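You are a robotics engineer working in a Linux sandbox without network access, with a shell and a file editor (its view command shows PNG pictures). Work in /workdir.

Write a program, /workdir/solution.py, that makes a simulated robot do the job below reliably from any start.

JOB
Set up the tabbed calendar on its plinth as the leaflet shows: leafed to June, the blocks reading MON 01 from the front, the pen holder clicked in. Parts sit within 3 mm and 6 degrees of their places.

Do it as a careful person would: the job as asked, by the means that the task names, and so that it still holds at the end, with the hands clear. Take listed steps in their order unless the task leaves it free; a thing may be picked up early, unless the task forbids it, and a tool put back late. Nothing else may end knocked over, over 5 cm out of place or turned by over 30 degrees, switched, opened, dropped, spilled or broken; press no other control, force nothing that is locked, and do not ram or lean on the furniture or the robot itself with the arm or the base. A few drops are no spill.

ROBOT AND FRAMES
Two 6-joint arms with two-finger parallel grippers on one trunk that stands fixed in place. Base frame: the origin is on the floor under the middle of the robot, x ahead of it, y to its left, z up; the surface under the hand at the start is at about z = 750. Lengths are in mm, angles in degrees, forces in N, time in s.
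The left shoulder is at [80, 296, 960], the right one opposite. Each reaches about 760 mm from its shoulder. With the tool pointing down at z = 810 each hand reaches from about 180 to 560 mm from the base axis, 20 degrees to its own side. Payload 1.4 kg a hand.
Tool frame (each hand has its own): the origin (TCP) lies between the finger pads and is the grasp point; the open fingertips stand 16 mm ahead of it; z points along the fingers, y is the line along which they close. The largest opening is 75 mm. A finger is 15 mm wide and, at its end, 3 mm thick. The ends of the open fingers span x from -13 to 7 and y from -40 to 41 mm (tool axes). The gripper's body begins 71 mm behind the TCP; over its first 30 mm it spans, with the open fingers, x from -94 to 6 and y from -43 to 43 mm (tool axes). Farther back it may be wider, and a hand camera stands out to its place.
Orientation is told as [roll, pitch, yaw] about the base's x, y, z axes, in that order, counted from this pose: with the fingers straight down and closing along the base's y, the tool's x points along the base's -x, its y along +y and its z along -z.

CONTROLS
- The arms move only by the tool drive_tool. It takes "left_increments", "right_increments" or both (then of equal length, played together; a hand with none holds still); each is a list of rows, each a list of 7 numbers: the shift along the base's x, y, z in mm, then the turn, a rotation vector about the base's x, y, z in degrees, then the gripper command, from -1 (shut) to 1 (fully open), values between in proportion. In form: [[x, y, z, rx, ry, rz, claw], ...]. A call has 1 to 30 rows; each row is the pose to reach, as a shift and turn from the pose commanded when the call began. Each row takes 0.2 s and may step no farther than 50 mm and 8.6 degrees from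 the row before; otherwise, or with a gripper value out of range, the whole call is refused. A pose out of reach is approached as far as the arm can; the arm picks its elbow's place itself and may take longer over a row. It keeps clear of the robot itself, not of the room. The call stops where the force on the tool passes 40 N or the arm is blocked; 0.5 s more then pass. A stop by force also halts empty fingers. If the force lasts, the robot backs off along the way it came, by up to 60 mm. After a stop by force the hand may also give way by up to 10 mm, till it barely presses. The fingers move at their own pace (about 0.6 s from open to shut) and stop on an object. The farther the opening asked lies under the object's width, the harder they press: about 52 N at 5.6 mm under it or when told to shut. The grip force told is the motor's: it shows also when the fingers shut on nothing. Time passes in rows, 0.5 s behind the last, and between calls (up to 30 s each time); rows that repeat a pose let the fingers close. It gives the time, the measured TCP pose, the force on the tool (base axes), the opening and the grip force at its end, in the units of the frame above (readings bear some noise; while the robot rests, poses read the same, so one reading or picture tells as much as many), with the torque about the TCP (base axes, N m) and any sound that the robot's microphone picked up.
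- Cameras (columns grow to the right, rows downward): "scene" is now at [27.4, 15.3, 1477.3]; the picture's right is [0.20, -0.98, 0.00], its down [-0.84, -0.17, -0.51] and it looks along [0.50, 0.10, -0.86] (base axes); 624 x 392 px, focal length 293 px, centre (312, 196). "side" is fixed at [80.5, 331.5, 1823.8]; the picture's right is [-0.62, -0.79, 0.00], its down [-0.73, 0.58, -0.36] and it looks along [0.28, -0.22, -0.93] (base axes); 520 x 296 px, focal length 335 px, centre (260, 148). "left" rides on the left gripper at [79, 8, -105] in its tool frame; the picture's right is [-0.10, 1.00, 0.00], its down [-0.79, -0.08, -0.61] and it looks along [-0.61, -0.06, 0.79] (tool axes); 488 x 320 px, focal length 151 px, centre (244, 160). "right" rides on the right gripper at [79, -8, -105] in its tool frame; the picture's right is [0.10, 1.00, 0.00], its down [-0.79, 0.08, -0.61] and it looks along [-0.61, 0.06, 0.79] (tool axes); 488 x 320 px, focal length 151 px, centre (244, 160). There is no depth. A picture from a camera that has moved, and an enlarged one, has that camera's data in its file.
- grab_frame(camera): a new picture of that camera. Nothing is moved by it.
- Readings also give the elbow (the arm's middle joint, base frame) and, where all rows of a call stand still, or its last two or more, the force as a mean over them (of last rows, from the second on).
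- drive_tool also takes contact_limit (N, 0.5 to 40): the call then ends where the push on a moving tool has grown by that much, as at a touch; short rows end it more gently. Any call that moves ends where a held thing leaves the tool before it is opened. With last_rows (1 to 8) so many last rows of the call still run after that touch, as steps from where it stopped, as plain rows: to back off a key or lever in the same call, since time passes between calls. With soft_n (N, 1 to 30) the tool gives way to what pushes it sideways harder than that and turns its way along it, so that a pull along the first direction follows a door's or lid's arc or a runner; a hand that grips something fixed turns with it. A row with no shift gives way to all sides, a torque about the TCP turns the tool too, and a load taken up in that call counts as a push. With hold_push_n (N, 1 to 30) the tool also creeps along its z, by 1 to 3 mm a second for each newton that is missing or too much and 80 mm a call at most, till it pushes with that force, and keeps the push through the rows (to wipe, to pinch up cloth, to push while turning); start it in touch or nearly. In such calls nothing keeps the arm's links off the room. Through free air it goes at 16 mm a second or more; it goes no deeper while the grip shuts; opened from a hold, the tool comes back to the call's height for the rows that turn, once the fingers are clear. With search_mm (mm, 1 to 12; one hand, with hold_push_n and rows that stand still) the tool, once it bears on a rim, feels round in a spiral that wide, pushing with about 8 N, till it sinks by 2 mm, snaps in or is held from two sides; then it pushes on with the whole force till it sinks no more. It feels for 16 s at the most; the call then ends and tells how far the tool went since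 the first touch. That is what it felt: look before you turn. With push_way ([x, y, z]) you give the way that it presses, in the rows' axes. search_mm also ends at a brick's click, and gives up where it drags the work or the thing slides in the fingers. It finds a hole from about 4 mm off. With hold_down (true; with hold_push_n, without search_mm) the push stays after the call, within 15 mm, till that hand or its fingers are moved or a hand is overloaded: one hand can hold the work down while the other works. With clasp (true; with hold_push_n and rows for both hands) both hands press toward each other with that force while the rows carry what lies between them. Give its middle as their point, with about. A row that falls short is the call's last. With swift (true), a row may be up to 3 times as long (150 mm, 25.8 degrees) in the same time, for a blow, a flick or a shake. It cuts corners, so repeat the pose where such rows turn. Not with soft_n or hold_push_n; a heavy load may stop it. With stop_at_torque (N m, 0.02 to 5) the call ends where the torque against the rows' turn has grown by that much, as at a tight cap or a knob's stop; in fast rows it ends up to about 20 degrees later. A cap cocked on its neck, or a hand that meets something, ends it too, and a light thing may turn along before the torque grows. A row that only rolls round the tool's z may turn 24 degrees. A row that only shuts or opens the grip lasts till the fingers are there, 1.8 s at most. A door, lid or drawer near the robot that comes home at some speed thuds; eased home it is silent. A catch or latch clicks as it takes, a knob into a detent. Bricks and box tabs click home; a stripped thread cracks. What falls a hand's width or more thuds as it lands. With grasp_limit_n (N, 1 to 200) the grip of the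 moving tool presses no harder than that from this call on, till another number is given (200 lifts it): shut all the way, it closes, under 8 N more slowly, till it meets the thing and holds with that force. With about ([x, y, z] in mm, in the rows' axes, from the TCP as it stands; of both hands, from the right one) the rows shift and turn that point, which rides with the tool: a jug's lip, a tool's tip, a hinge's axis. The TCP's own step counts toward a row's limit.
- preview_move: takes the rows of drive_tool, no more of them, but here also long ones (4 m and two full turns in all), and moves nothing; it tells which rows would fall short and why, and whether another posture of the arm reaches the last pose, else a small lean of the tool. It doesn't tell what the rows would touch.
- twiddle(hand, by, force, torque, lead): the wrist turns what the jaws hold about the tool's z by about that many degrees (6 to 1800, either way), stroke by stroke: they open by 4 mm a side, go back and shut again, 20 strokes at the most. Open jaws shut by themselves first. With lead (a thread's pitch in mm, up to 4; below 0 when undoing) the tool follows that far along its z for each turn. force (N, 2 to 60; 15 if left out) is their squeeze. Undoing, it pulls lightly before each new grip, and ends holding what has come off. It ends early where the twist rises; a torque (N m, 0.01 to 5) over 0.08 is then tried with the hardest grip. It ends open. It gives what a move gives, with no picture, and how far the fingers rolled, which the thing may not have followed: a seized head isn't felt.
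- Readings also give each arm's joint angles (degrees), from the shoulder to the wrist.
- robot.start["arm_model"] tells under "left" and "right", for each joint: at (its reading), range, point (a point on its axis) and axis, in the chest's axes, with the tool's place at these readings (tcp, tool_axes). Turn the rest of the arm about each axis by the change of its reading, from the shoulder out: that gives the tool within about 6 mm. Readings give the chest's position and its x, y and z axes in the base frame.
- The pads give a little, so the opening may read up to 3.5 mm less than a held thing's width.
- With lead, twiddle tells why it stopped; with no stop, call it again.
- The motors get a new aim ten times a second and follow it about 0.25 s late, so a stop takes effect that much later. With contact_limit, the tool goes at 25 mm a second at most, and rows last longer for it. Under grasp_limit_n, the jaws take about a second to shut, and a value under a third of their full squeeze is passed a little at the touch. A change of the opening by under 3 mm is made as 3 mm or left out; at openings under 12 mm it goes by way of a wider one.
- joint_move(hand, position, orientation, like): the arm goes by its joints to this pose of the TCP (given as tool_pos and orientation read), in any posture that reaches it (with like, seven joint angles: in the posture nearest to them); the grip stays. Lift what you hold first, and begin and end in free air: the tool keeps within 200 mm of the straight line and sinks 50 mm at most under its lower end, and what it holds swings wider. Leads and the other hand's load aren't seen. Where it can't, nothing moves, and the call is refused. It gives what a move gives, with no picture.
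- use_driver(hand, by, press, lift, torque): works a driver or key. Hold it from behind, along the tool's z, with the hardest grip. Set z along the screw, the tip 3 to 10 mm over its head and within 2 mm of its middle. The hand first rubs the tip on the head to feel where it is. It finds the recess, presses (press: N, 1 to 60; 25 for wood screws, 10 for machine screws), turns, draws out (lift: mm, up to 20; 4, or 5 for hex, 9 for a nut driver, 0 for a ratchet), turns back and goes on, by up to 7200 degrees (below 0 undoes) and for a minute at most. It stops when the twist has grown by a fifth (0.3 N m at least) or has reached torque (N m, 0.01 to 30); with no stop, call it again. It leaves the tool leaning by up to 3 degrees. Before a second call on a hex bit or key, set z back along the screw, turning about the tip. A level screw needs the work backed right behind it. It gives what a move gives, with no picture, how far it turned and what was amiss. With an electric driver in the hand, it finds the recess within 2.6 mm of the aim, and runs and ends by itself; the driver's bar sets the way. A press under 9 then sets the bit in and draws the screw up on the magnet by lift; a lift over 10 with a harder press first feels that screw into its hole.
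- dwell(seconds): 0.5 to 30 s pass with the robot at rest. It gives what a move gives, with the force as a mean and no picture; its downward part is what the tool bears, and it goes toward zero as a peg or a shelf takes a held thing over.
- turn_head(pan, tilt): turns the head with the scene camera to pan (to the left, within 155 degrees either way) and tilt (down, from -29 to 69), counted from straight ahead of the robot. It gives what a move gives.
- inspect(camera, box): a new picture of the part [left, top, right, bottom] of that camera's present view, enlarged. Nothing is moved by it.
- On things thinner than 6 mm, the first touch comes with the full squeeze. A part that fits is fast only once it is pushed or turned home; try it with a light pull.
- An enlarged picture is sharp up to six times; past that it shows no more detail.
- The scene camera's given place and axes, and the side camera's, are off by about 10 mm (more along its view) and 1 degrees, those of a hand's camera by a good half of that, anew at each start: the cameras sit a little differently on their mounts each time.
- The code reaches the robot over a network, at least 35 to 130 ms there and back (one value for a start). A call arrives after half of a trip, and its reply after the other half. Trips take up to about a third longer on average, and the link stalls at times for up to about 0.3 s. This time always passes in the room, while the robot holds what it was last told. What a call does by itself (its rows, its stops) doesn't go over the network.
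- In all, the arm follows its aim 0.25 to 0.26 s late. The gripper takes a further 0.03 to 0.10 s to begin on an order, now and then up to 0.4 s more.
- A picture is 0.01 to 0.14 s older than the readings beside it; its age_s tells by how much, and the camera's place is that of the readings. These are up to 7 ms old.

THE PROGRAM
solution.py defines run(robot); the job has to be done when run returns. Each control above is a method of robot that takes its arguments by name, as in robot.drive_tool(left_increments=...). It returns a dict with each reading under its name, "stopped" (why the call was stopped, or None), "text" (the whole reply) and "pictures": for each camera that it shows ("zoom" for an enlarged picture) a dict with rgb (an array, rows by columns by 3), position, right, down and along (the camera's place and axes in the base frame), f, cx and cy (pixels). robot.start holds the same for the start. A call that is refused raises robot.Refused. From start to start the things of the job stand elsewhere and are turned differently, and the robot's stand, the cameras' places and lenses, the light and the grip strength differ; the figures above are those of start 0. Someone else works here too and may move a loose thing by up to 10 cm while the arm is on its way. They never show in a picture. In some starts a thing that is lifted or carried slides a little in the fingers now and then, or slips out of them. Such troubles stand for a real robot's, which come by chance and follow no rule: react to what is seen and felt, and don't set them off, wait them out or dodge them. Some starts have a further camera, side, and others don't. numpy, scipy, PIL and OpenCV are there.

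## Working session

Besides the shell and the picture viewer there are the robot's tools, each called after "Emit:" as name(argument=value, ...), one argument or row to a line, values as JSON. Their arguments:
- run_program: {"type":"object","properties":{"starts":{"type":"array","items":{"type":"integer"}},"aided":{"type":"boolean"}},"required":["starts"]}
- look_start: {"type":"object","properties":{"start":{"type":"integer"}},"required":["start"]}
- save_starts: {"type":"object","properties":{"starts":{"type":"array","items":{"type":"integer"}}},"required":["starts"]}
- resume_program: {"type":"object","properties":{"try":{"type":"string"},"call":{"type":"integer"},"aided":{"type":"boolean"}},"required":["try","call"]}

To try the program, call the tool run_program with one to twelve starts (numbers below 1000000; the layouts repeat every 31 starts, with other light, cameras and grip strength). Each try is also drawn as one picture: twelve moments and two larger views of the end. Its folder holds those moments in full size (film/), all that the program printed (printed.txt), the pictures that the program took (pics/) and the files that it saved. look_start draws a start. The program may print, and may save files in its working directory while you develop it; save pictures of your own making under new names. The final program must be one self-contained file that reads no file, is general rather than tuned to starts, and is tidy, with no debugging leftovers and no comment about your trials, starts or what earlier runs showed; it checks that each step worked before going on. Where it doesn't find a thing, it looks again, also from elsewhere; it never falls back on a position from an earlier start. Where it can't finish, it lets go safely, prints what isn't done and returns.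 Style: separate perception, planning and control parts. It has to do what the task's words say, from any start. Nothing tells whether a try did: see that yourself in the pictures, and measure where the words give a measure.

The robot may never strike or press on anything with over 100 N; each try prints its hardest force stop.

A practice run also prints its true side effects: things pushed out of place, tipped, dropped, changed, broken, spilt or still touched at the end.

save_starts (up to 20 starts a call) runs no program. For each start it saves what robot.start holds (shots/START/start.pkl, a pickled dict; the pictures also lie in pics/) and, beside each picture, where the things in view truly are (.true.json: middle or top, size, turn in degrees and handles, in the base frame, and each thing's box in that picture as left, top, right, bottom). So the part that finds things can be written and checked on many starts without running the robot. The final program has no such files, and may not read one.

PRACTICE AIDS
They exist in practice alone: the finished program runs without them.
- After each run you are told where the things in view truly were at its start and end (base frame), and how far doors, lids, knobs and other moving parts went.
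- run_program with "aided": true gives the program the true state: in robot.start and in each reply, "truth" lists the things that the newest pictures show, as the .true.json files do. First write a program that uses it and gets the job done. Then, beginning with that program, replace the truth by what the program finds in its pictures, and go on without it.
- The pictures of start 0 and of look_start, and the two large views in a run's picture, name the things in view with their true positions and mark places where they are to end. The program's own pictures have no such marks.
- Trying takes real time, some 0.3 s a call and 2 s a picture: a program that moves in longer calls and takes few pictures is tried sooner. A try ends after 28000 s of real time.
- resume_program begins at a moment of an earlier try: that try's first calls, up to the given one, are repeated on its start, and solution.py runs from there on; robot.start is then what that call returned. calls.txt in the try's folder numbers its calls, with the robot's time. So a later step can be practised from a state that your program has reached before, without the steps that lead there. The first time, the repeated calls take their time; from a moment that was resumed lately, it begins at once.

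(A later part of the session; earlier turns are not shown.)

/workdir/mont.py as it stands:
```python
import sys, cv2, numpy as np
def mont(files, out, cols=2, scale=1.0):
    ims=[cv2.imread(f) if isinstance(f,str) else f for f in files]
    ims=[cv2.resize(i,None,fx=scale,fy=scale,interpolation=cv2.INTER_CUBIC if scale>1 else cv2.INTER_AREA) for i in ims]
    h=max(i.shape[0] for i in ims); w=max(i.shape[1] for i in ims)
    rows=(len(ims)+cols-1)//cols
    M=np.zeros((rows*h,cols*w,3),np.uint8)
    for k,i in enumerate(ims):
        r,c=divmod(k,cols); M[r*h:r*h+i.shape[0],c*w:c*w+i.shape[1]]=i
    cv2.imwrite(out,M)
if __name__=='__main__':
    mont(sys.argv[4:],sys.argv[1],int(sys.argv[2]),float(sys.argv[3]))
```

Emit:
run_program(
  starts=[3001,3002,3003,3004,3005,3006,3007,3008,3009,3010,3011,3012],
)

```text
start 3001: the program ran to its end; ended at 692 s after 527 calls; force stops 0; side effects: none; picture: runs/124_start3001/film.png
truly, at the start (base frame, mm): calendar plinth middle [486.0, -51.0, 764.0], turned 93.0 degrees; date cube middle [604.0, -430.0, 769.0], turned -111.0 degrees; tabbed calendar middle [433.0, 264.0, 794.0], turned -90.0 degrees; weekday block middle [370.0, -346.0, 770.0], turned -82.0 degrees; date cube middle [314.0, -306.0, 770.0], turned 158.0 degrees; desk pen middle [540.0, -366.0, 827.0], turned -90.0 degrees; pen holder middle [540.0, -308.0, 807.0], turned -90.0 degrees; desk pad middle [439.0, -36.0, 752.0], turned -90.0 degrees; back board middle [422.0, 264.0, 792.0], turned to -0.0 degrees (shut 0.0, open 28.0); tabbed january leaf middle [442.0, 262.0, 798.0], turned to -0.0 degrees (shut 0.0, open 329.0); tabbed march leaf middle [442.0, 262.0, 798.0], turned to -0.0 degrees (shut 0.0, open 329.0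); tabbed may leaf middle [443.0, 262.0, 797.0], turned to -0.0 degrees (shut 0.0, open 329.0); tabbed july leaf middle [443.0, 262.0, 797.0], turned to -0.0 degrees (shut 0.0, open 329.0); tabbed september leaf middle [443.0, 262.0, 796.0], turned to -0.0 degrees (shut 0.0, open 329.0); tabbed november leaf middle [444.0, 262.0, 796.0], turned to -0.0 degrees (shut 0.0, open 329.0); tabbed february leaf middle [442.0, 266.0, 798.0], turned to -0.0 degrees (shut 0.0, open 329.0)
truly, at the end (base frame, mm): calendar plinth middle [465.0, -69.0, 764.0], turned -85.0 degrees; date cube middle [401.0, -52.0, 782.0], turned -84.0 degrees; tabbed calendar middle [476.0, -51.0, 855.0], turned -85.0 degrees; weekday block middle [395.0, 5.0, 782.0], turned -85.0 degrees; date cube middle [404.0, -93.0, 782.0], turned -85.0 degrees; desk pen middle [424.0, -209.0, 846.0], turned -114.0 degrees; pen holder middle [424.0, -208.0, 791.0], turned 93.0 degrees; memo block middle [459.0, 263.0, 773.0], turned -92.0 degrees; pen middle [440.0, -710.0, 755.0], turned -10.0 degrees; pen middle [400.0, -755.0, 755.0], turned 5.0 degrees; drilled block middle [539.0, -335.0, 772.0], turned -90.0 degrees; highlighter middle [420.0, -805.0, 759.0], turned -4.0 degrees
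truly, parts that move: back board turns from 0 (shut) to 28 (open) degrees: -0 at the start, -0 to 28 on the way, 27.9 at the end; tabbed january leaf turns from 0 (shut) to 329 (open) degrees: -0 at the start, -0 to 329.5 on the way, 329.3 at the end; tabbed march leaf turns from 0 (shut) to 329 (open) degrees: -0 at the start, -0 to 329.4 on the way, 329.3 at the end; tabbed may leaf turns from 0 (shut) to 329 (open) degrees: -0 at the start, -0 to 329.4 on the way, 329.3 at the end; tabbed july leaf turns from 0 (shut) to 329 (open) degrees: -0 at the start, -0 to -0 on the way, -0 at the end; tabbed september leaf turns from 0 (shut) to 329 (open) degrees: -0 at the start, -0 to -0 on the way, -0 at the end; tabbed november leaf turns from 0 (shut) to 329 (open) degrees: -0 at the start, -0 to -0 on the way, -0 at the end; tabbed february leaf turns from 0 (shut) to 329 (open) degrees: -0 at the start, -0 to 329.4 on the way, 329.3 at the end
Trouble: the plinth is not where it was.
The calendar is set up.

start 3002: the program ran to its end; ended at 632 s after 509 calls; force stops 0; side effects: none; picture: runs/124_start3002/film.png
truly, at the start (base frame, mm): calendar plinth middle [415.0, -30.0, 764.0], turned -89.0 degrees; date cube middle [560.0, -293.0, 768.0], turned 9.0 degrees; tabbed calendar middle [378.0, 307.0, 794.0], turned -89.0 degrees; weekday block middle [346.0, -299.0, 770.0], turned 4.0 degrees; date cube middle [427.0, -371.0, 770.0], turned -18.0 degrees; desk pen middle [489.0, -322.0, 827.0], turned -89.0 degrees; pen holder middle [489.0, -264.0, 807.0], turned -89.0 degrees; back board middle [367.0, 307.0, 792.0], turned to -0.0 degrees (shut 0.0, open 28.0); tabbed february leaf middle [387.0, 309.0, 798.0], turned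 to -0.0 degrees (shut 0.0, open 329.0); tabbed april leaf middle [387.0, 309.0, 798.0], turned to -0.0 degrees (shut 0.0, open 329.0); tabbed june leaf middle [388.0, 309.0, 797.0], turned to -0.0 degrees (shut 0.0, open 329.0); tabbed august leaf middle [388.0, 309.0, 797.0], turned to -0.0 degrees (shut 0.0, open 329.0); tabbed january leaf middle [387.0, 305.0, 798.0], turned to -0.0 degrees (shut 0.0, open 329.0); tabbed october leaf middle [388.0, 309.0, 796.0], turned to -0.0 degrees (shut 0.0, open 329.0); tabbed march leaf middle [387.0, 305.0, 798.0], turned to -0.0 degrees (shut 0.0, open 329.0); tabbed december leaf middle [389.0, 309.0, 796.0], turned to -0.0 degrees (shut 0.0, open 329.0)
truly, at the end (base frame, mm): calendar plinth middle [414.0, -30.0, 764.0], turned -89.0 degrees; date cube middle [352.0, -9.0, 782.0], turned -89.0 degrees; tabbed calendar middle [426.0, -12.0, 855.0], turned -90.0 degrees; weekday block middle [351.0, 48.0, 782.0], turned -89.0 degrees; date cube middle [352.0, -49.0, 782.0], turned -89.0 degrees; desk pen middle [363.0, -163.0, 846.0], turned -60.0 degrees; pen holder middle [363.0, -165.0, 791.0], turned -59.0 degrees; memo block middle [395.0, 310.0, 773.0], turned -95.0 degrees; pen middle [390.0, -660.0, 755.0], turned -10.0 degrees; pen middle [350.0, -705.0, 755.0], turned 5.0 degrees; highlighter middle [370.0, -755.0, 759.0], turned -4.0 degrees; drilled block middle [488.0, -292.0, 772.0], turned -88.0 degrees
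truly, parts that move: back board turns from 0 (shut) to 28 (open) degrees: -0 at the start, -0 to 28 on the way, 28 at the end; tabbed february leaf turns from 0 (shut) to 329 (open) degrees: -0 at the start, -0 to 330 on the way, 329.2 at the end; tabbed april leaf turns from 0 (shut) to 329 (open) degrees: -0 at the start, -0 to 329.8 on the way, 329.2 at the end; tabbed june leaf turns from 0 (shut) to 329 (open) degrees: -0 at the start, -0 to -0 on the way, -0 at the end; tabbed august leaf turns from 0 (shut) to 329 (open) degrees: -0 at the start, -0 to -0 on the way, -0 at the end; tabbed january leaf turns from 0 (shut) to 329 (open) degrees: -0 at the start, -0 to 330 on the way, 329.2 at the end; tabbed october leaf turns from 0 (shut) to 329 (open) degrees: -0 at the start, -0 to -0 on the way, -0 at the end; tabbed march leaf turns from 0 (shut) to 329 (open) degrees: -0 at the start, -0 to 330 on the way, 329.2 at the end
Trouble: the weekday block did not sink into its pocket.
The calendar is set up.

start 3003: the program ran to its end; ended at 504 s after 444 calls; force stops 0; side effects: none; picture: runs/124_start3003/film.png
truly, at the start (base frame, mm): calendar plinth middle [507.0, 6.0, 764.0], turned -90.0 degrees; date cube middle [370.0, -40.0, 770.0], turned 107.0 degrees; tabbed calendar middle [473.0, 344.0, 794.0], turned -90.0 degrees; weekday block middle [439.0, -273.0, 770.0], turned -81.0 degrees; date cube middle [539.0, -365.0, 770.0], turned -132.0 degrees; desk pen middle [579.0, -286.0, 827.0], turned -90.0 degrees; pen holder middle [580.0, -228.0, 807.0], turned -90.0 degrees; desk pad middle [479.0, 44.0, 752.0], turned -90.0 degrees; pen middle [450.0, -655.0, 755.0], turned 5.0 degrees; pen middle [490.0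, -610.0, 755.0], turned -10.0 degrees; back board middle [462.0, 344.0, 792.0], turned to -0.0 degrees (shut 0.0, open 28.0); tabbed january leaf middle [482.0, 342.0, 798.0], turned to -0.0 degrees (shut 0.0, open 329.0); tabbed march leaf middle [482.0, 342.0, 798.0], turned to -0.0 degrees (shut 0.0, open 329.0); tabbed may leaf middle [483.0, 342.0, 797.0], turned to -0.0 degrees (shut 0.0, open 329.0); tabbed july leaf middle [483.0, 342.0, 797.0], turned to -0.0 degrees (shut 0.0, open 329.0); tabbed september leaf middle [483.0, 342.0, 796.0], turned to -0.0 degrees (shut 0.0, open 329.0)
truly, at the end (base frame, mm): calendar plinth middle [507.0, 7.0, 764.0], turned -90.0 degrees; date cube middle [444.0, 29.0, 782.0], turned -90.0 degrees; tabbed calendar middle [519.0, 25.0, 855.0], turned -91.0 degrees; weekday block middle [444.0, 86.0, 782.0], turned -90.0 degrees; date cube middle [444.0, -12.0, 782.0], turned -90.0 degrees; desk pen middle [456.0, -127.0, 846.0], turned -89.0 degrees; pen holder middle [454.0, -128.0, 791.0], turned -135.0 degrees; memo block middle [501.0, 344.0, 773.0], turned -91.0 degrees; pen middle [450.0, -655.0, 755.0], turned 5.0 degrees; pen middle [490.0, -610.0, 755.0], turned -10.0 degrees; highlighter middle [470.0, -705.0, 759.0], turned -4.0 degrees
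truly, parts that move: back board turns from 0 (shut) to 28 (open) degrees: -0 at the start, -0 to 28 on the way, 28 at the end; tabbed january leaf turns from 0 (shut) to 329 (open) degrees: -0 at the start, -0 to 330 on the way, 329.2 at the end; tabbed march leaf turns from 0 (shut) to 329 (open) degrees: -0 at the start, -0 to 329.4 on the way, 329.2 at the end; tabbed may leaf turns from 0 (shut) to 329 (open) degrees: -0 at the start, -0 to 329.2 on the way, 329.2 at the end; tabbed july leaf turns from 0 (shut) to 329 (open) degrees: -0 at the start, -0 to -0 on the way, -0 at the end; tabbed september leaf turns from 0 (shut) to 329 (open) degrees: -0 at the start, -0 to -0 on the way, -0 at the end; tabbed february leaf turns from 0 (shut) to 329 (open) degrees: -0 at the start, -0 to 330 on the way, 329.2 at the end; tabbed april leaf turns from 0 (shut) to 329 (open) degrees: -0 at the start, -0 to 329.4 on the way, 329.2 at the end
The calendar is set up.

start 3004: the program ran to its end; ended at 528 s after 452 calls; force stops 0; side effects: none; picture: runs/124_start3004/film.png
truly, at the start (base frame, mm): calendar plinth middle [512.0, -83.0, 764.0], turned -90.0 degrees; date cube middle [561.0, -461.0, 770.0], turned 81.0 degrees; tabbed calendar middle [482.0, 255.0, 794.0], turned -90.0 degrees; weekday block middle [412.0, -354.0, 770.0], turned -82.0 degrees; date cube middle [319.0, -228.0, 770.0], turned 127.0 degrees; desk pen middle [581.0, -376.0, 827.0], turned -90.0 degrees; pen holder middle [582.0, -318.0, 807.0], turned -90.0 degrees; back board middle [471.0, 255.0, 792.0], turned to -0.0 degrees (shut 0.0, open 28.0); tabbed january leaf middle [491.0, 253.0, 798.0], turned to -0.0 degrees (shut 0.0, open 329.0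); tabbed march leaf middle [492.0, 253.0, 798.0], turned to -0.0 degrees (shut 0.0, open 329.0); tabbed may leaf middle [492.0, 253.0, 797.0], turned to -0.0 degrees (shut 0.0, open 329.0); tabbed july leaf middle [492.0, 253.0, 797.0], turned to -0.0 degrees (shut 0.0, open 329.0); tabbed september leaf middle [493.0, 253.0, 796.0], turned to -0.0 degrees (shut 0.0, open 329.0); tabbed february leaf middle [491.0, 257.0, 798.0], turned to -0.0 degrees (shut 0.0, open 329.0); tabbed november leaf middle [493.0, 253.0, 796.0], turned to -0.0 degrees (shut 0.0, open 329.0); tabbed april leaf middle [492.0, 257.0, 798.0], turned to -0.0 degrees (shut 0.0, open 329.0)
truly, at the end (base frame, mm): calendar plinth middle [512.0, -83.0, 764.0], turned -90.0 degrees; date cube middle [450.0, -59.0, 782.0], turned -90.0 degrees; tabbed calendar middle [525.0, -65.0, 855.0], turned -91.0 degrees; weekday block middle [451.0, -2.0, 782.0], turned -91.0 degrees; date cube middle [450.0, -100.0, 782.0], turned -90.0 degrees; desk pen middle [459.0, -215.0, 846.0], turned -60.0 degrees; pen holder middle [458.0, -217.0, 791.0], turned -136.0 degrees; pen middle [490.0, -710.0, 755.0], turned -10.0 degrees; memo block middle [511.0, 255.0, 773.0], turned -91.0 degrees; pen middle [450.0, -755.0, 755.0], turned 5.0 degrees; drilled block middle [579.0, -344.0, 772.0], turned -89.0 degrees
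truly, parts that move: back board turns from 0 (shut) to 28 (open) degrees: -0 at the start, -0 to 28 on the way, 28 at the end; tabbed january leaf turns from 0 (shut) to 329 (open) degrees: -0 at the start, -0 to 330.2 on the way, 329.2 at the end; tabbed march leaf turns from 0 (shut) to 329 (open) degrees: -0 at the start, -0 to 330 on the way, 329.2 at the end; tabbed may leaf turns from 0 (shut) to 329 (open) degrees: -0 at the start, -0 to 329.4 on the way, 329.2 at the end; tabbed july leaf turns from 0 (shut) to 329 (open) degrees: -0 at the start, -0 to -0 on the way, -0 at the end; tabbed september leaf turns from 0 (shut) to 329 (open) degrees: -0 at the start, -0 to -0 on the way, -0 at the end; tabbed february leaf turns from 0 (shut) to 329 (open) degrees: -0 at the start, -0 to 330.2 on the way, 329.2 at the end; tabbed november leaf turns from 0 (shut) to 329 (open) degrees: -0 at the start, -0 to -0 on the way, -0 at the end
Trouble: the pen holder did not sink into its hole.
The calendar is set up.

start 3005: the program ran to its end; ended at 606 s after 507 calls; force stops 0; side effects: none; picture: runs/124_start3005/film.png
truly, at the start (base frame, mm): calendar plinth middle [500.0, 207.0, 764.0], turned -92.0 degrees; date cube middle [400.0, -236.0, 770.0], turned 130.0 degrees; tabbed calendar middle [480.0, 469.0, 794.0], turned -89.0 degrees; weekday block middle [431.0, -138.0, 770.0], turned -165.0 degrees; date cube middle [667.0, -215.0, 768.0], turned 174.0 degrees; desk pen middle [592.0, -160.0, 827.0], turned -89.0 degrees; pen holder middle [592.0, -102.0, 807.0], turned -89.0 degrees; desk pad middle [488.0, 169.0, 752.0], turned -89.0 degrees; pen middle [450.0, -555.0, 755.0], turned 5.0 degrees; pen middle [490.0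, -510.0, 755.0], turned -10.0 degrees; back board middle [469.0, 469.0, 792.0], turned to -0.0 degrees (shut 0.0, open 28.0); tabbed january leaf middle [489.0, 467.0, 798.0], turned to -0.0 degrees (shut 0.0, open 329.0); tabbed march leaf middle [489.0, 467.0, 798.0], turned to -0.0 degrees (shut 0.0, open 329.0); tabbed february leaf middle [489.0, 471.0, 798.0], turned to -0.0 degrees (shut 0.0, open 329.0); tabbed april leaf middle [489.0, 471.0, 798.0], turned to -0.0 degrees (shut 0.0, open 329.0); tabbed june leaf middle [490.0, 471.0, 797.0], turned to -0.0 degrees (shut 0.0, open 329.0)
truly, at the end (base frame, mm): calendar plinth middle [511.0, 115.0, 764.0], turned -89.0 degrees; date cube middle [448.0, 137.0, 782.0], turned -90.0 degrees; tabbed calendar middle [521.0, 132.0, 855.0], turned -90.0 degrees; weekday block middle [448.0, 194.0, 782.0], turned -90.0 degrees; date cube middle [449.0, 96.0, 782.0], turned -90.0 degrees; desk pen middle [461.0, -19.0, 846.0], turned -76.0 degrees; pen holder middle [459.0, -20.0, 791.0], turned -89.0 degrees; pen middle [450.0, -555.0, 755.0], turned 5.0 degrees; memo block middle [509.0, 469.0, 773.0], turned -90.0 degrees; pen middle [490.0, -510.0, 755.0], turned -10.0 degrees; highlighter middle [470.0, -605.0, 759.0], turned -4.0 degrees; pad of post slips middle [420.0, -750.0, 754.0], turned -86.0 degrees
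truly, parts that move: back board turns from 0 (shut) to 28 (open) degrees: -0 at the start, -0 to 28 on the way, 28 at the end; tabbed january leaf turns from 0 (shut) to 329 (open) degrees: -0 at the start, -0 to 330.2 on the way, 329.2 at the end; tabbed march leaf turns from 0 (shut) to 329 (open) degrees: -0 at the start, -0 to 329.9 on the way, 329.2 at the end; tabbed february leaf turns from 0 (shut) to 329 (open) degrees: -0 at the start, -0 to 330.2 on the way, 329.2 at the end; tabbed april leaf turns from 0 (shut) to 329 (open) degrees: -0 at the start, -0 to 329.6 on the way, 329.2 at the end; tabbed june leaf turns from 0 (shut) to 329 (open) degrees: -0 at the start, -0 to -0 on the way, -0 at the end; tabbed august leaf turns from 0 (shut) to 329 (open) degrees: -0 at the start, -0 to -0 on the way, -0 at the end; tabbed october leaf turns from 0 (shut) to 329 (open) degrees: -0 at the start, -0 to -0 on the way, -0 at the end
Trouble: the plinth slipped from the fingers.
Trouble: the plinth slipped from the fingers.
The calendar is set up.

start 3006: the program ran to its end; ended at 583 s after 507 calls; force stops 0; side effects: none; picture: runs/124_start3006/film.png
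truly, at the start (base frame, mm): calendar plinth middle [510.0, 55.0, 764.0], turned -91.0 degrees; date cube middle [349.0, -295.0, 770.0], turned -106.0 degrees; tabbed calendar middle [481.0, 393.0, 794.0], turned -91.0 degrees; weekday block middle [409.0, -217.0, 770.0], turned -83.0 degrees; date cube middle [375.0, -35.0, 770.0], turned 51.0 degrees; desk pen middle [578.0, -239.0, 827.0], turned -91.0 degrees; pen holder middle [579.0, -181.0, 807.0], turned -91.0 degrees; desk pad middle [482.0, 93.0, 752.0], turned -91.0 degrees; pen middle [450.0, -605.0, 755.0], turned 5.0 degrees; pen middle [490.0, -560.0, 755.0], turned -10.0 degrees; back board middle [470.0, 393.0, 792.0], turned to -0.0 degrees (shut 0.0, open 28.0); tabbed january leaf middle [490.0, 391.0, 798.0], turned to -0.0 degrees (shut 0.0, open 329.0); tabbed march leaf middle [490.0, 391.0, 798.0], turned to -0.0 degrees (shut 0.0, open 329.0); tabbed may leaf middle [491.0, 391.0, 797.0], turned to -0.0 degrees (shut 0.0, open 329.0); tabbed july leaf middle [491.0, 391.0, 797.0], turned to -0.0 degrees (shut 0.0, open 329.0); tabbed september leaf middle [491.0, 391.0, 796.0], turned to -0.0 degrees (shut 0.0, open 329.0)
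truly, at the end (base frame, mm): calendar plinth middle [510.0, 55.0, 764.0], turned -91.0 degrees; date cube middle [448.0, 78.0, 782.0], turned -91.0 degrees; tabbed calendar middle [521.0, 72.0, 855.0], turned -91.0 degrees; weekday block middle [449.0, 135.0, 782.0], turned -91.0 degrees; date cube middle [447.0, 38.0, 782.0], turned -91.0 degrees; desk pen middle [457.0, -80.0, 846.0], turned -91.0 degrees; pen holder middle [455.0, -79.0, 791.0], turned -136.0 degrees; pen middle [450.0, -605.0, 755.0], turned 5.0 degrees; memo block middle [509.0, 392.0, 773.0], turned -91.0 degrees; pen middle [490.0, -560.0, 755.0], turned -10.0 degrees; highlighter middle [470.0, -655.0, 759.0], turned -4.0 degrees; pad of post slips middle [420.0, -800.0, 754.0], turned -86.0 degrees
truly, parts that move: back board turns from 0 (shut) to 28 (open) degrees: -0 at the start, -0 to 28 on the way, 28 at the end; tabbed january leaf turns from 0 (shut) to 329 (open) degrees: -0 at the start, -0 to 329.9 on the way, 329.2 at the end; tabbed march leaf turns from 0 (shut) to 329 (open) degrees: -0 at the start, -0 to 329.3 on the way, 329.2 at the end; tabbed may leaf turns from 0 (shut) to 329 (open) degrees: -0 at the start, -0 to 329.2 on the way, 329.2 at the end; tabbed july leaf turns from 0 (shut) to 329 (open) degrees: -0 at the start, -0 to -0 on the way, -0 at the end; tabbed september leaf turns from 0 (shut) to 329 (open) degrees: -0 at the start, -0 to -0 on the way, -0 at the end; tabbed february leaf turns from 0 (shut) to 329 (open) degrees: -0 at the start, -0 to 329.6 on the way, 329.2 at the end; tabbed april leaf turns from 0 (shut) to 329 (open) degrees: -0 at the start, -0 to 329.2 on the way, 329.2 at the end
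Trouble: the red cube is not where it was.
The calendar is set up.

start 3007: the program ran to its end; ended at 607 s after 486 calls; force stops 0; side effects: none; picture: runs/124_start3007/film.png
truly, at the start (base frame, mm): calendar plinth middle [469.0, 116.0, 764.0], turned -90.0 degrees; date cube middle [420.0, -233.0, 770.0], turned 65.0 degrees; tabbed calendar middle [438.0, 453.0, 794.0], turned -90.0 degrees; weekday block middle [387.0, -141.0, 770.0], turned -3.0 degrees; date cube middle [323.0, -6.0, 770.0], turned -24.0 degrees; desk pen middle [540.0, -177.0, 827.0], turned -90.0 degrees; pen holder middle [541.0, -119.0, 807.0], turned -90.0 degrees; desk pad middle [441.0, 153.0, 752.0], turned -90.0 degrees; pen middle [440.0, -510.0, 755.0], turned -10.0 degrees; pen middle [400.0, -555.0, 755.0], turned 5.0 degrees; back board middle [426.0, 453.0, 792.0], turned to -0.0 degrees (shut 0.0, open 28.0); tabbed january leaf middle [447.0, 451.0, 798.0], turned to -0.0 degrees (shut 0.0, open 329.0); tabbed march leaf middle [447.0, 451.0, 798.0], turned to -0.0 degrees (shut 0.0, open 329.0); tabbed may leaf middle [447.0, 451.0, 797.0], turned to -0.0 degrees (shut 0.0, open 329.0); tabbed july leaf middle [448.0, 451.0, 797.0], turned to -0.0 degrees (shut 0.0, open 329.0); tabbed september leaf middle [448.0, 451.0, 796.0], turned to -0.0 degrees (shut 0.0, open 329.0)
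truly, at the end (base frame, mm): calendar plinth middle [468.0, 116.0, 764.0], turned -90.0 degrees; date cube middle [405.0, 137.0, 782.0], turned -90.0 degrees; tabbed calendar middle [480.0, 134.0, 855.0], turned -91.0 degrees; weekday block middle [406.0, 195.0, 782.0], turned -90.0 degrees; date cube middle [407.0, 97.0, 782.0], turned -90.0 degrees; desk pen middle [417.0, -19.0, 846.0], turned -74.0 degrees; pen holder middle [415.0, -19.0, 791.0], turned -59.0 degrees; memo block middle [467.0, 453.0, 773.0], turned -90.0 degrees; pen middle [400.0, -555.0, 755.0], turned 5.0 degrees; pen middle [440.0, -510.0, 755.0], turned -10.0 degrees; highlighter middle [420.0, -605.0, 759.0], turned -4.0 degrees; pad of post slips middle [370.0, -750.0, 754.0], turned -86.0 degrees; tabbed june leaf middle [480.0, 136.0, 865.0], turned to -0.0 degrees (shut 0.0, open 329.0); tabbed august leaf middle [480.0, 136.0, 865.0], turned to -0.0 degrees (shut 0.0, open 329.0); tabbed october leaf middle [481.0, 136.0, 865.0], turned to -0.0 degrees (shut 0.0, open 329.0); tabbed december leaf middle [482.0, 136.0, 865.0], turned to -0.0 degrees (shut 0.0, open 329.0)
truly, parts that move: back board turns from 0 (shut) to 28 (open) degrees: -0 at the start, -0 to 28 on the way, 27.9 at the end; tabbed january leaf turns from 0 (shut) to 329 (open) degrees: -0 at the start, -0 to 329.7 on the way, 329.3 at the end; tabbed march leaf turns from 0 (shut) to 329 (open) degrees: -0 at the start, -0 to 329.4 on the way, 329.3 at the end; tabbed may leaf turns from 0 (shut) to 329 (open) degrees: -0 at the start, -0 to 329.3 on the way, 329.3 at the end; tabbed july leaf turns from 0 (shut) to 329 (open) degrees: -0 at the start, -0 to -0 on the way, -0 at the end; tabbed september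 leaf turns from 0 (shut) to 329 (open) degrees: -0 at the start, -0 to -0 on the way, -0 at the end; tabbed february leaf turns from 0 (shut) to 329 (open) degrees: -0 at the start, -0 to 329.7 on the way, 329.3 at the end; tabbed april leaf turns from 0 (shut) to 329 (open) degrees: -0 at the start, -0 to 329.4 on the way, 329.3 at the end
Trouble: the weekday block slipped from the fingers.
The calendar is set up.

start 3008: the program ran to its end; ended at 537 s after 425 calls; force stops 0; side effects: none; picture: runs/124_start3008/film.png
truly, at the start (base frame, mm): calendar plinth middle [446.0, 68.0, 764.0], turned -94.0 degrees; date cube middle [398.0, -157.0, 770.0], turned -68.0 degrees; tabbed calendar middle [426.0, 386.0, 794.0], turned -90.0 degrees; weekday block middle [357.0, -223.0, 770.0], turned -82.0 degrees; date cube middle [472.0, -331.0, 770.0], turned 153.0 degrees; desk pen middle [526.0, -244.0, 827.0], turned -90.0 degrees; pen holder middle [527.0, -186.0, 807.0], turned -90.0 degrees; desk pad middle [429.0, 86.0, 752.0], turned -90.0 degrees; pen middle [440.0, -610.0, 755.0], turned -10.0 degrees; back board middle [415.0, 386.0, 792.0], turned to -0.0 degrees (shut 0.0, open 28.0); pen middle [400.0, -655.0, 755.0], turned 5.0 degrees; tabbed january leaf middle [435.0, 384.0, 798.0], turned to -0.0 degrees (shut 0.0, open 329.0); tabbed march leaf middle [436.0, 384.0, 798.0], turned to -0.0 degrees (shut 0.0, open 329.0); tabbed may leaf middle [436.0, 384.0, 797.0], turned to -0.0 degrees (shut 0.0, open 329.0); tabbed july leaf middle [436.0, 384.0, 797.0], turned to -0.0 degrees (shut 0.0, open 329.0); tabbed september leaf middle [437.0, 384.0, 796.0], turned to -0.0 degrees (shut 0.0, open 329.0)
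truly, at the end (base frame, mm): calendar plinth middle [446.0, 68.0, 764.0], turned -94.0 degrees; date cube middle [385.0, 95.0, 782.0], turned -94.0 degrees; tabbed calendar middle [458.0, 85.0, 855.0], turned -95.0 degrees; weekday block middle [389.0, 153.0, 782.0], turned -94.0 degrees; date cube middle [382.0, 55.0, 782.0], turned -94.0 degrees; desk pen middle [384.0, -63.0, 846.0], turned -49.0 degrees; pen holder middle [383.0, -62.0, 791.0], turned -65.0 degrees; memo block middle [455.0, 386.0, 773.0], turned -91.0 degrees; pen middle [400.0, -655.0, 755.0], turned 5.0 degrees; pen middle [440.0, -610.0, 755.0], turned -10.0 degrees; highlighter middle [420.0, -705.0, 759.0], turned -4.0 degrees
truly, parts that move: back board turns from 0 (shut) to 28 (open) degrees: -0 at the start, -0 to 28 on the way, 28 at the end; tabbed january leaf turns from 0 (shut) to 329 (open) degrees: -0 at the start, -0 to 329.9 on the way, 329.2 at the end; tabbed march leaf turns from 0 (shut) to 329 (open) degrees: -0 at the start, -0 to 329.5 on the way, 329.2 at the end; tabbed may leaf turns from 0 (shut) to 329 (open) degrees: -0 at the start, -0 to 329.2 on the way, 329.2 at the end; tabbed july leaf turns from 0 (shut) to 329 (open) degrees: -0 at the start, -0 to -0 on the way, -0 at the end; tabbed september leaf turns from 0 (shut) to 329 (open) degrees: -0 at the start, -0 to -0 on the way, -0 at the end; tabbed february leaf turns from 0 (shut) to 329 (open) degrees: -0 at the start, -0 to 329.5 on the way, 329.2 at the end; tabbed april leaf turns from 0 (shut) to 329 (open) degrees: -0 at the start, -0 to 329.3 on the way, 329.2 at the end
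The calendar is set up.

start 3009: the program ran to its end; ended at 549 s after 478 calls; force stops 0; side effects: none; picture: runs/124_start3009/film.png
truly, at the start (base frame, mm): calendar plinth middle [470.0, -62.0, 764.0], turned 98.0 degrees; date cube middle [318.0, -32.0, 770.0], turned -13.0 degrees; tabbed calendar middle [426.0, 247.0, 794.0], turned -90.0 degrees; weekday block middle [365.0, -364.0, 770.0], turned -82.0 degrees; date cube middle [289.0, -281.0, 770.0], turned 43.0 degrees; desk pen middle [534.0, -383.0, 827.0], turned -90.0 degrees; pen holder middle [535.0, -325.0, 807.0], turned -90.0 degrees; back board middle [415.0, 246.0, 792.0], turned to -0.0 degrees (shut 0.0, open 28.0); desk pad middle [433.0, -53.0, 752.0], turned -90.0 degrees; tabbed january leaf middle [435.0, 245.0, 798.0], turned to -0.0 degrees (shut 0.0, open 329.0); tabbed march leaf middle [435.0, 245.0, 798.0], turned to -0.0 degrees (shut 0.0, open 329.0); tabbed may leaf middle [436.0, 245.0, 797.0], turned to -0.0 degrees (shut 0.0, open 329.0); tabbed july leaf middle [436.0, 245.0, 797.0], turned to -0.0 degrees (shut 0.0, open 329.0); tabbed september leaf middle [436.0, 245.0, 796.0], turned to -0.0 degrees (shut 0.0, open 329.0); tabbed november leaf middle [437.0, 245.0, 796.0], turned to -0.0 degrees (shut 0.0, open 329.0); tabbed february leaf middle [435.0, 249.0, 798.0], turned to -0.0 degrees (shut 0.0, open 329.0)
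truly, at the end (base frame, mm): calendar plinth middle [457.0, -89.0, 764.0], turned -89.0 degrees; date cube middle [394.0, -68.0, 782.0], turned -89.0 degrees; tabbed calendar middle [468.0, -71.0, 855.0], turned -89.0 degrees; weekday block middle [392.0, -10.0, 782.0], turned -89.0 degrees; date cube middle [395.0, -108.0, 782.0], turned -89.0 degrees; desk pen middle [408.0, -223.0, 846.0], turned -59.0 degrees; pen holder middle [406.0, -224.0, 791.0], turned 92.0 degrees; memo block middle [438.0, 249.0, 773.0], turned -95.0 degrees; pen middle [440.0, -710.0, 755.0], turned -10.0 degrees; pen middle [400.0, -755.0, 755.0], turned 5.0 degrees; drilled block middle [533.0, -353.0, 772.0], turned -91.0 degrees; highlighter middle [420.0, -805.0, 759.0], turned -4.0 degrees
truly, parts that move: back board turns from 0 (shut) to 28 (open) degrees: -0 at the start, -0 to 28 on the way, 27.9 at the end; tabbed january leaf turns from 0 (shut) to 329 (open) degrees: -0 at the start, -0 to 329.4 on the way, 329.3 at the end; tabbed march leaf turns from 0 (shut) to 329 (open) degrees: -0 at the start, -0 to 329.4 on the way, 329.3 at the end; tabbed may leaf turns from 0 (shut) to 329 (open) degrees: -0 at the start, -0 to 329.3 on the way, 329.3 at the end; tabbed july leaf turns from 0 (shut) to 329 (open) degrees: -0 at the start, -0 to -0 on the way, -0 at the end; tabbed september leaf turns from 0 (shut) to 329 (open) degrees: -0 at the start, -0 to -0 on the way, -0 at the end; tabbed november leaf turns from 0 (shut) to 329 (open) degrees: -0 at the start, -0 to -0 on the way, -0 at the end; tabbed february leaf turns from 0 (shut) to 329 (open) degrees: -0 at the start, -0 to 329.4 on the way, 329.3 at the end
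The calendar is set up.

start 3010: the program ran to its end; ended at 543 s after 468 calls; force stops 0; side effects: none; picture: runs/124_start3010/film.png
truly, at the start (base frame, mm): calendar plinth middle [510.0, 42.0, 764.0], turned -90.0 degrees; date cube middle [654.0, -266.0, 768.0], turned 10.0 degrees; tabbed calendar middle [480.0, 379.0, 794.0], turned -90.0 degrees; weekday block middle [396.0, -213.0, 770.0], turned -174.0 degrees; date cube middle [467.0, -317.0, 770.0], turned -122.0 degrees; desk pen middle [579.0, -251.0, 827.0], turned -90.0 degrees; pen holder middle [580.0, -193.0, 807.0], turned -90.0 degrees; desk pad middle [482.0, 79.0, 752.0], turned -90.0 degrees; pen middle [450.0, -655.0, 755.0], turned 5.0 degrees; pen middle [490.0, -610.0, 755.0], turned -10.0 degrees; back board middle [468.0, 379.0, 792.0], turned to -0.0 degrees (shut 0.0, open 28.0); tabbed january leaf middle [488.0, 377.0, 798.0], turned to -0.0 degrees (shut 0.0, open 329.0); tabbed march leaf middle [489.0, 377.0, 798.0], turned to -0.0 degrees (shut 0.0, open 329.0); tabbed may leaf middle [489.0, 377.0, 797.0], turned to -0.0 degrees (shut 0.0, open 329.0); tabbed july leaf middle [489.0, 377.0, 797.0], turned to -0.0 degrees (shut 0.0, open 329.0); tabbed september leaf middle [490.0, 377.0, 796.0], turned to -0.0 degrees (shut 0.0, open 329.0)
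truly, at the end (base frame, mm): calendar plinth middle [509.0, 41.0, 764.0], turned -90.0 degrees; date cube middle [447.0, 64.0, 782.0], turned -90.0 degrees; tabbed calendar middle [521.0, 60.0, 855.0], turned -91.0 degrees; weekday block middle [447.0, 122.0, 782.0], turned -90.0 degrees; date cube middle [447.0, 24.0, 782.0], turned -90.0 degrees; desk pen middle [454.0, -93.0, 846.0], turned -79.0 degrees; pen holder middle [456.0, -93.0, 791.0], turned -135.0 degrees; memo block middle [507.0, 379.0, 773.0], turned -91.0 degrees; pen middle [450.0, -655.0, 755.0], turned 5.0 degrees; pen middle [490.0, -610.0, 755.0], turned -10.0 degrees; highlighter middle [470.0, -705.0, 759.0], turned -4.0 degrees
truly, parts that move: back board turns from 0 (shut) to 28 (open) degrees: -0 at the start, -0 to 28 on the way, 28 at the end; tabbed january leaf turns from 0 (shut) to 329 (open) degrees: -0 at the start, -0 to 329.8 on the way, 329.2 at the end; tabbed march leaf turns from 0 (shut) to 329 (open) degrees: -0 at the start, -0 to 329.5 on the way, 329.2 at the end; tabbed may leaf turns from 0 (shut) to 329 (open) degrees: -0 at the start, -0 to 329.3 on the way, 329.2 at the end; tabbed july leaf turns from 0 (shut) to 329 (open) degrees: -0 at the start, -0 to -0 on the way, -0 at the end; tabbed september leaf turns from 0 (shut) to 329 (open) degrees: -0 at the start, -0 to -0 on the way, -0 at the end; tabbed february leaf turns from 0 (shut) to 329 (open) degrees: -0 at the start, -0 to 329.8 on the way, 329.2 at the end; tabbed april leaf turns from 0 (shut) to 329 (open) degrees: -0 at the start, -0 to 329.5 on the way, 329.2 at the end
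The calendar is set up.

start 3011: the program ran to its end; ended at 521 s after 418 calls; force stops 0; side effects: none; picture: runs/124_start3011/film.png
truly, at the start (base frame, mm): calendar plinth middle [464.0, -58.0, 764.0], turned -89.0 degrees; date cube middle [351.0, -436.0, 770.0], turned -138.0 degrees; tabbed calendar middle [427.0, 279.0, 794.0], turned -89.0 degrees; weekday block middle [403.0, -339.0, 770.0], turned -92.0 degrees; date cube middle [293.0, -216.0, 770.0], turned -32.0 degrees; desk pen middle [539.0, -350.0, 827.0], turned -89.0 degrees; pen holder middle [539.0, -292.0, 807.0], turned -89.0 degrees; back board middle [415.0, 279.0, 792.0], turned to -0.0 degrees (shut 0.0, open 28.0); tabbed january leaf middle [436.0, 277.0, 798.0], turned to -0.0 degrees (shut 0.0, open 329.0); tabbed march leaf middle [436.0, 277.0, 798.0], turned to -0.0 degrees (shut 0.0, open 329.0); tabbed may leaf middle [436.0, 277.0, 797.0], turned to -0.0 degrees (shut 0.0, open 329.0); tabbed july leaf middle [437.0, 277.0, 797.0], turned to -0.0 degrees (shut 0.0, open 329.0); tabbed september leaf middle [437.0, 277.0, 796.0], turned to -0.0 degrees (shut 0.0, open 329.0); tabbed november leaf middle [437.0, 277.0, 796.0], turned to -0.0 degrees (shut 0.0, open 329.0); tabbed february leaf middle [435.0, 281.0, 798.0], turned to -0.0 degrees (shut 0.0, open 329.0); tabbed april leaf middle [436.0, 281.0, 798.0], turned to -0.0 degrees (shut 0.0, open 329.0)
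truly, at the end (base frame, mm): calendar plinth middle [464.0, -58.0, 764.0], turned -89.0 degrees; date cube middle [401.0, -36.0, 782.0], turned -89.0 degrees; tabbed calendar middle [475.0, -40.0, 855.0], turned -90.0 degrees; weekday block middle [400.0, 21.0, 782.0], turned -89.0 degrees; date cube middle [401.0, -77.0, 782.0], turned -90.0 degrees; desk pen middle [413.0, -192.0, 846.0], turned -60.0 degrees; pen holder middle [412.0, -193.0, 791.0], turned 91.0 degrees; pen middle [440.0, -660.0, 755.0], turned -10.0 degrees; memo block middle [448.0, 280.0, 773.0], turned -93.0 degrees; pen middle [400.0, -705.0, 755.0], turned 5.0 degrees; highlighter middle [420.0, -755.0, 759.0], turned -4.0 degrees; drilled block middle [538.0, -320.0, 772.0], turned -91.0 degrees
truly, parts that move: back board turns from 0 (shut) to 28 (open) degrees: -0 at the start, -0 to 28 on the way, 28 at the end; tabbed january leaf turns from 0 (shut) to 329 (open) degrees: -0 at the start, -0 to 330.2 on the way, 329.2 at the end; tabbed march leaf turns from 0 (shut) to 329 (open) degrees: -0 at the start, -0 to 329.8 on the way, 329.2 at the end; tabbed may leaf turns from 0 (shut) to 329 (open) degrees: -0 at the start, -0 to 329.2 on the way, 329.2 at the end; tabbed july leaf turns from 0 (shut) to 329 (open) degrees: -0 at the start, -0 to -0 on the way, -0 at the end; tabbed september leaf turns from 0 (shut) to 329 (open) degrees: -0 at the start, -0 to -0 on the way, -0 at the end; tabbed november leaf turns from 0 (shut) to 329 (open) degrees: -0 at the start, -0 to -0 on the way, -0 at the end; tabbed february leaf turns from 0 (shut) to 329 (open) degrees: -0 at the start, -0 to 330.1 on the way, 329.2 at the end
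The calendar is set up.

start 3012: the program ran to its end; ended at 589 s after 512 calls; force stops 0; side effects: none; picture: runs/124_start3012/film.png
truly, at the start (base frame, mm): calendar plinth middle [462.0, 94.0, 764.0], turned -90.0 degrees; date cube middle [609.0, -228.0, 768.0], turned 103.0 degrees; tabbed calendar middle [431.0, 432.0, 794.0], turned -90.0 degrees; weekday block middle [363.0, -178.0, 770.0], turned -82.0 degrees; date cube middle [390.0, -264.0, 770.0], turned -168.0 degrees; desk pen middle [532.0, -199.0, 827.0], turned -90.0 degrees; pen holder middle [533.0, -141.0, 807.0], turned -90.0 degrees; pen middle [400.0, -555.0, 755.0], turned 5.0 degrees; desk pad middle [435.0, 132.0, 752.0], turned -90.0 degrees; pen middle [440.0, -510.0, 755.0], turned -10.0 degrees; highlighter middle [420.0, -605.0, 759.0], turned -4.0 degrees; back board middle [420.0, 432.0, 792.0], turned to -0.0 degrees (shut 0.0, open 28.0); tabbed january leaf middle [440.0, 430.0, 798.0], turned to -0.0 degrees (shut 0.0, open 329.0); tabbed march leaf middle [441.0, 430.0, 798.0], turned to -0.0 degrees (shut 0.0, open 329.0); tabbed may leaf middle [441.0, 430.0, 797.0], turned to -0.0 degrees (shut 0.0, open 329.0); tabbed july leaf middle [441.0, 430.0, 797.0], turned to -0.0 degrees (shut 0.0, open 329.0)
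truly, at the end (base frame, mm): calendar plinth middle [462.0, 94.0, 764.0], turned -90.0 degrees; date cube middle [400.0, 117.0, 782.0], turned -91.0 degrees; tabbed calendar middle [476.0, 112.0, 855.0], turned -91.0 degrees; weekday block middle [400.0, 174.0, 782.0], turned -90.0 degrees; date cube middle [400.0, 76.0, 782.0], turned -91.0 degrees; desk pen middle [411.0, -40.0, 846.0], turned -30.0 degrees; pen holder middle [409.0, -40.0, 791.0], turned -78.0 degrees; pen middle [400.0, -555.0, 755.0], turned 5.0 degrees; memo block middle [461.0, 431.0, 773.0], turned -90.0 degrees; pen middle [440.0, -510.0, 755.0], turned -10.0 degrees; highlighter middle [420.0, -605.0, 759.0], turned -4.0 degrees; pad of post slips middle [370.0, -750.0, 754.0], turned -86.0 degrees; sticky notes middle [590.0, -580.0, 755.0], turned -78.0 degrees
truly, parts that move: back board turns from 0 (shut) to 28 (open) degrees: -0 at the start, -0 to 27.9 on the way, 27.8 at the end; tabbed january leaf turns from 0 (shut) to 329 (open) degrees: -0 at the start, -0 to 330.3 on the way, 329.4 at the end; tabbed march leaf turns from 0 (shut) to 329 (open) degrees: -0 at the start, -0 to 329.9 on the way, 329.4 at the end; tabbed may leaf turns from 0 (shut) to 329 (open) degrees: -0 at the start, -0 to 329.5 on the way, 329.4 at the end; tabbed july leaf turns from 0 (shut) to 329 (open) degrees: -0 at the start, -0 to -0 on the way, -0 at the end; tabbed february leaf turns from 0 (shut) to 329 (open) degrees: -0 at the start, -0 to 330.3 on the way, 329.4 at the end; tabbed april leaf turns from 0 (shut) to 329 (open) degrees: -0 at the start, -0 to 329.9 on the way, 329.4 at the end; tabbed june leaf turns from 0 (shut) to 329 (open) degrees: -0 at the start, -0 to -0 on the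 way, -0 at the end
Trouble: the pen holder did not sink into its hole.
The calendar is set up.
```

```bash
cd /workdir && cat dev/ends.py; python3 dev/ends.py <<'E'
3001 465 -69 -85 401 -52 476 -51 395 5 404 -93 424 -209 424 -208
3002 414 -30 -89 352 -9 426 -12 351 48 352 -49 363 -163 363 -165
3003 507 7 -90 444 29 519 25 444 86 444 -12 456 -127 454 -128
3004 512 -83 -90 450 -59 525 -65 451 -2 450 -100 459 -215 458 -217
3005 511 115 -89 448 137 521 132 448 194 449 96 461 -19 459 -20
3006 510 55 -91 448 78 521 72 449 135 447 38 457 -80 455 -79
3007 468 116 -90 405 137 480 134 406 195 407 97 417 -19 415 -19
3008 446 68 -94 385 95 458 85 389 153 382 55 384 -63 383 -62
3009 457 -89 -89 394 -68 468 -71 392 -10 395 -108 408 -223 406 -224
3010 509 41 -90 447 64 521 60 447 122 447 24 454 -93 456 -93
3011 464 -58 -89 401 -36 475 -40 400 21 401 -77 413 -192 412 -193
3012 462 94 -90 400 117 476 112 400 174 400 76 411 -40 409 -40
E
python3 mont.py /tmp/m.png 3 0.75 $(for d in runs/124_*; do ls $d/pics/*.png | tail -2 | head -1; done)
```

```text
import numpy as np,sys
N=dict(white=(-22.7,-62.4),cal=(-17.6,11.3),week=(-79.6,-62.4),red=(18.3,-62.4),pen=(134.6,-53.3),hold=(134.6,-53.3))
for l in sys.stdin:
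    v=list(map(float,l.split()));s,p,yaw,pts=int(v[0]),np.array(v[1:3]),v[3],np.array(v[4:]).reshape(6,2)
    best=None
    for d in np.linspace(-.5,.5,11):
        a=np.radians(yaw+d);R=np.array([[np.cos(a),-np.sin(a)],[np.sin(a),np.cos(a)]]);e=np.linalg.norm((pts-p)@R-np.array(list(N.values())),axis=1)
        if d==0: e0=e
        if best is None or e[5]<best[5]: best=e
    print(s,dict(zip(N,e0.round(1).tolist())))
3001 {'white': 0.2, 'cal': 1.4, 'week': 0.9, 'red': 0.5, 'pen': 1.3, 'hold': 0.5}
3002 {'white': 1.0, 'cal': 1.0, 'week': 0.9, 'red': 0.4, 'pen': 2.5, 'hold': 0.5}
3003 {'white': 0.9, 'cal': 0.8, 'week': 0.8, 'red': 0.9, 'pen': 2.4, 'hold': 0.5}
3004 {'white': 1.4, 'cal': 1.7, 'week': 2.0, 'red': 1.4, 'pen': 2.6, 'hold': 0.9}
3005 {'white': 0.4, 'cal': 1.3, 'week': 0.9, 'red': 0.4, 'pen': 1.8, 'hold': 1.2}
3006 {'white': 0.8, 'cal': 0.7, 'week': 0.7, 'red': 0.4, 'pen': 3.0, 'hold': 0.7}
3007 {'white': 1.8, 'cal': 0.8, 'week': 0.7, 'red': 1.6, 'pen': 2.3, 'hold': 0.5}
3008 {'white': 0.3, 'cal': 0.6, 'week': 1.3, 'red': 1.0, 'pen': 0.7, 'hold': 0.7}
3009 {'white': 0.6, 'cal': 0.2, 'week': 1.3, 'red': 0.4, 'pen': 2.5, 'hold': 0.5}
3010 {'white': 0.5, 'cal': 1.6, 'week': 1.5, 'red': 1.4, 'pen': 1.8, 'hold': 0.7}
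3011 {'white': 0.4, 'cal': 0.2, 'week': 0.5, 'red': 1.0, 'pen': 1.5, 'hold': 1.2}
3012 {'white': 0.5, 'cal': 2.7, 'week': 0.6, 'red': 0.5, 'pen': 2.4, 'hold': 0.7}
```

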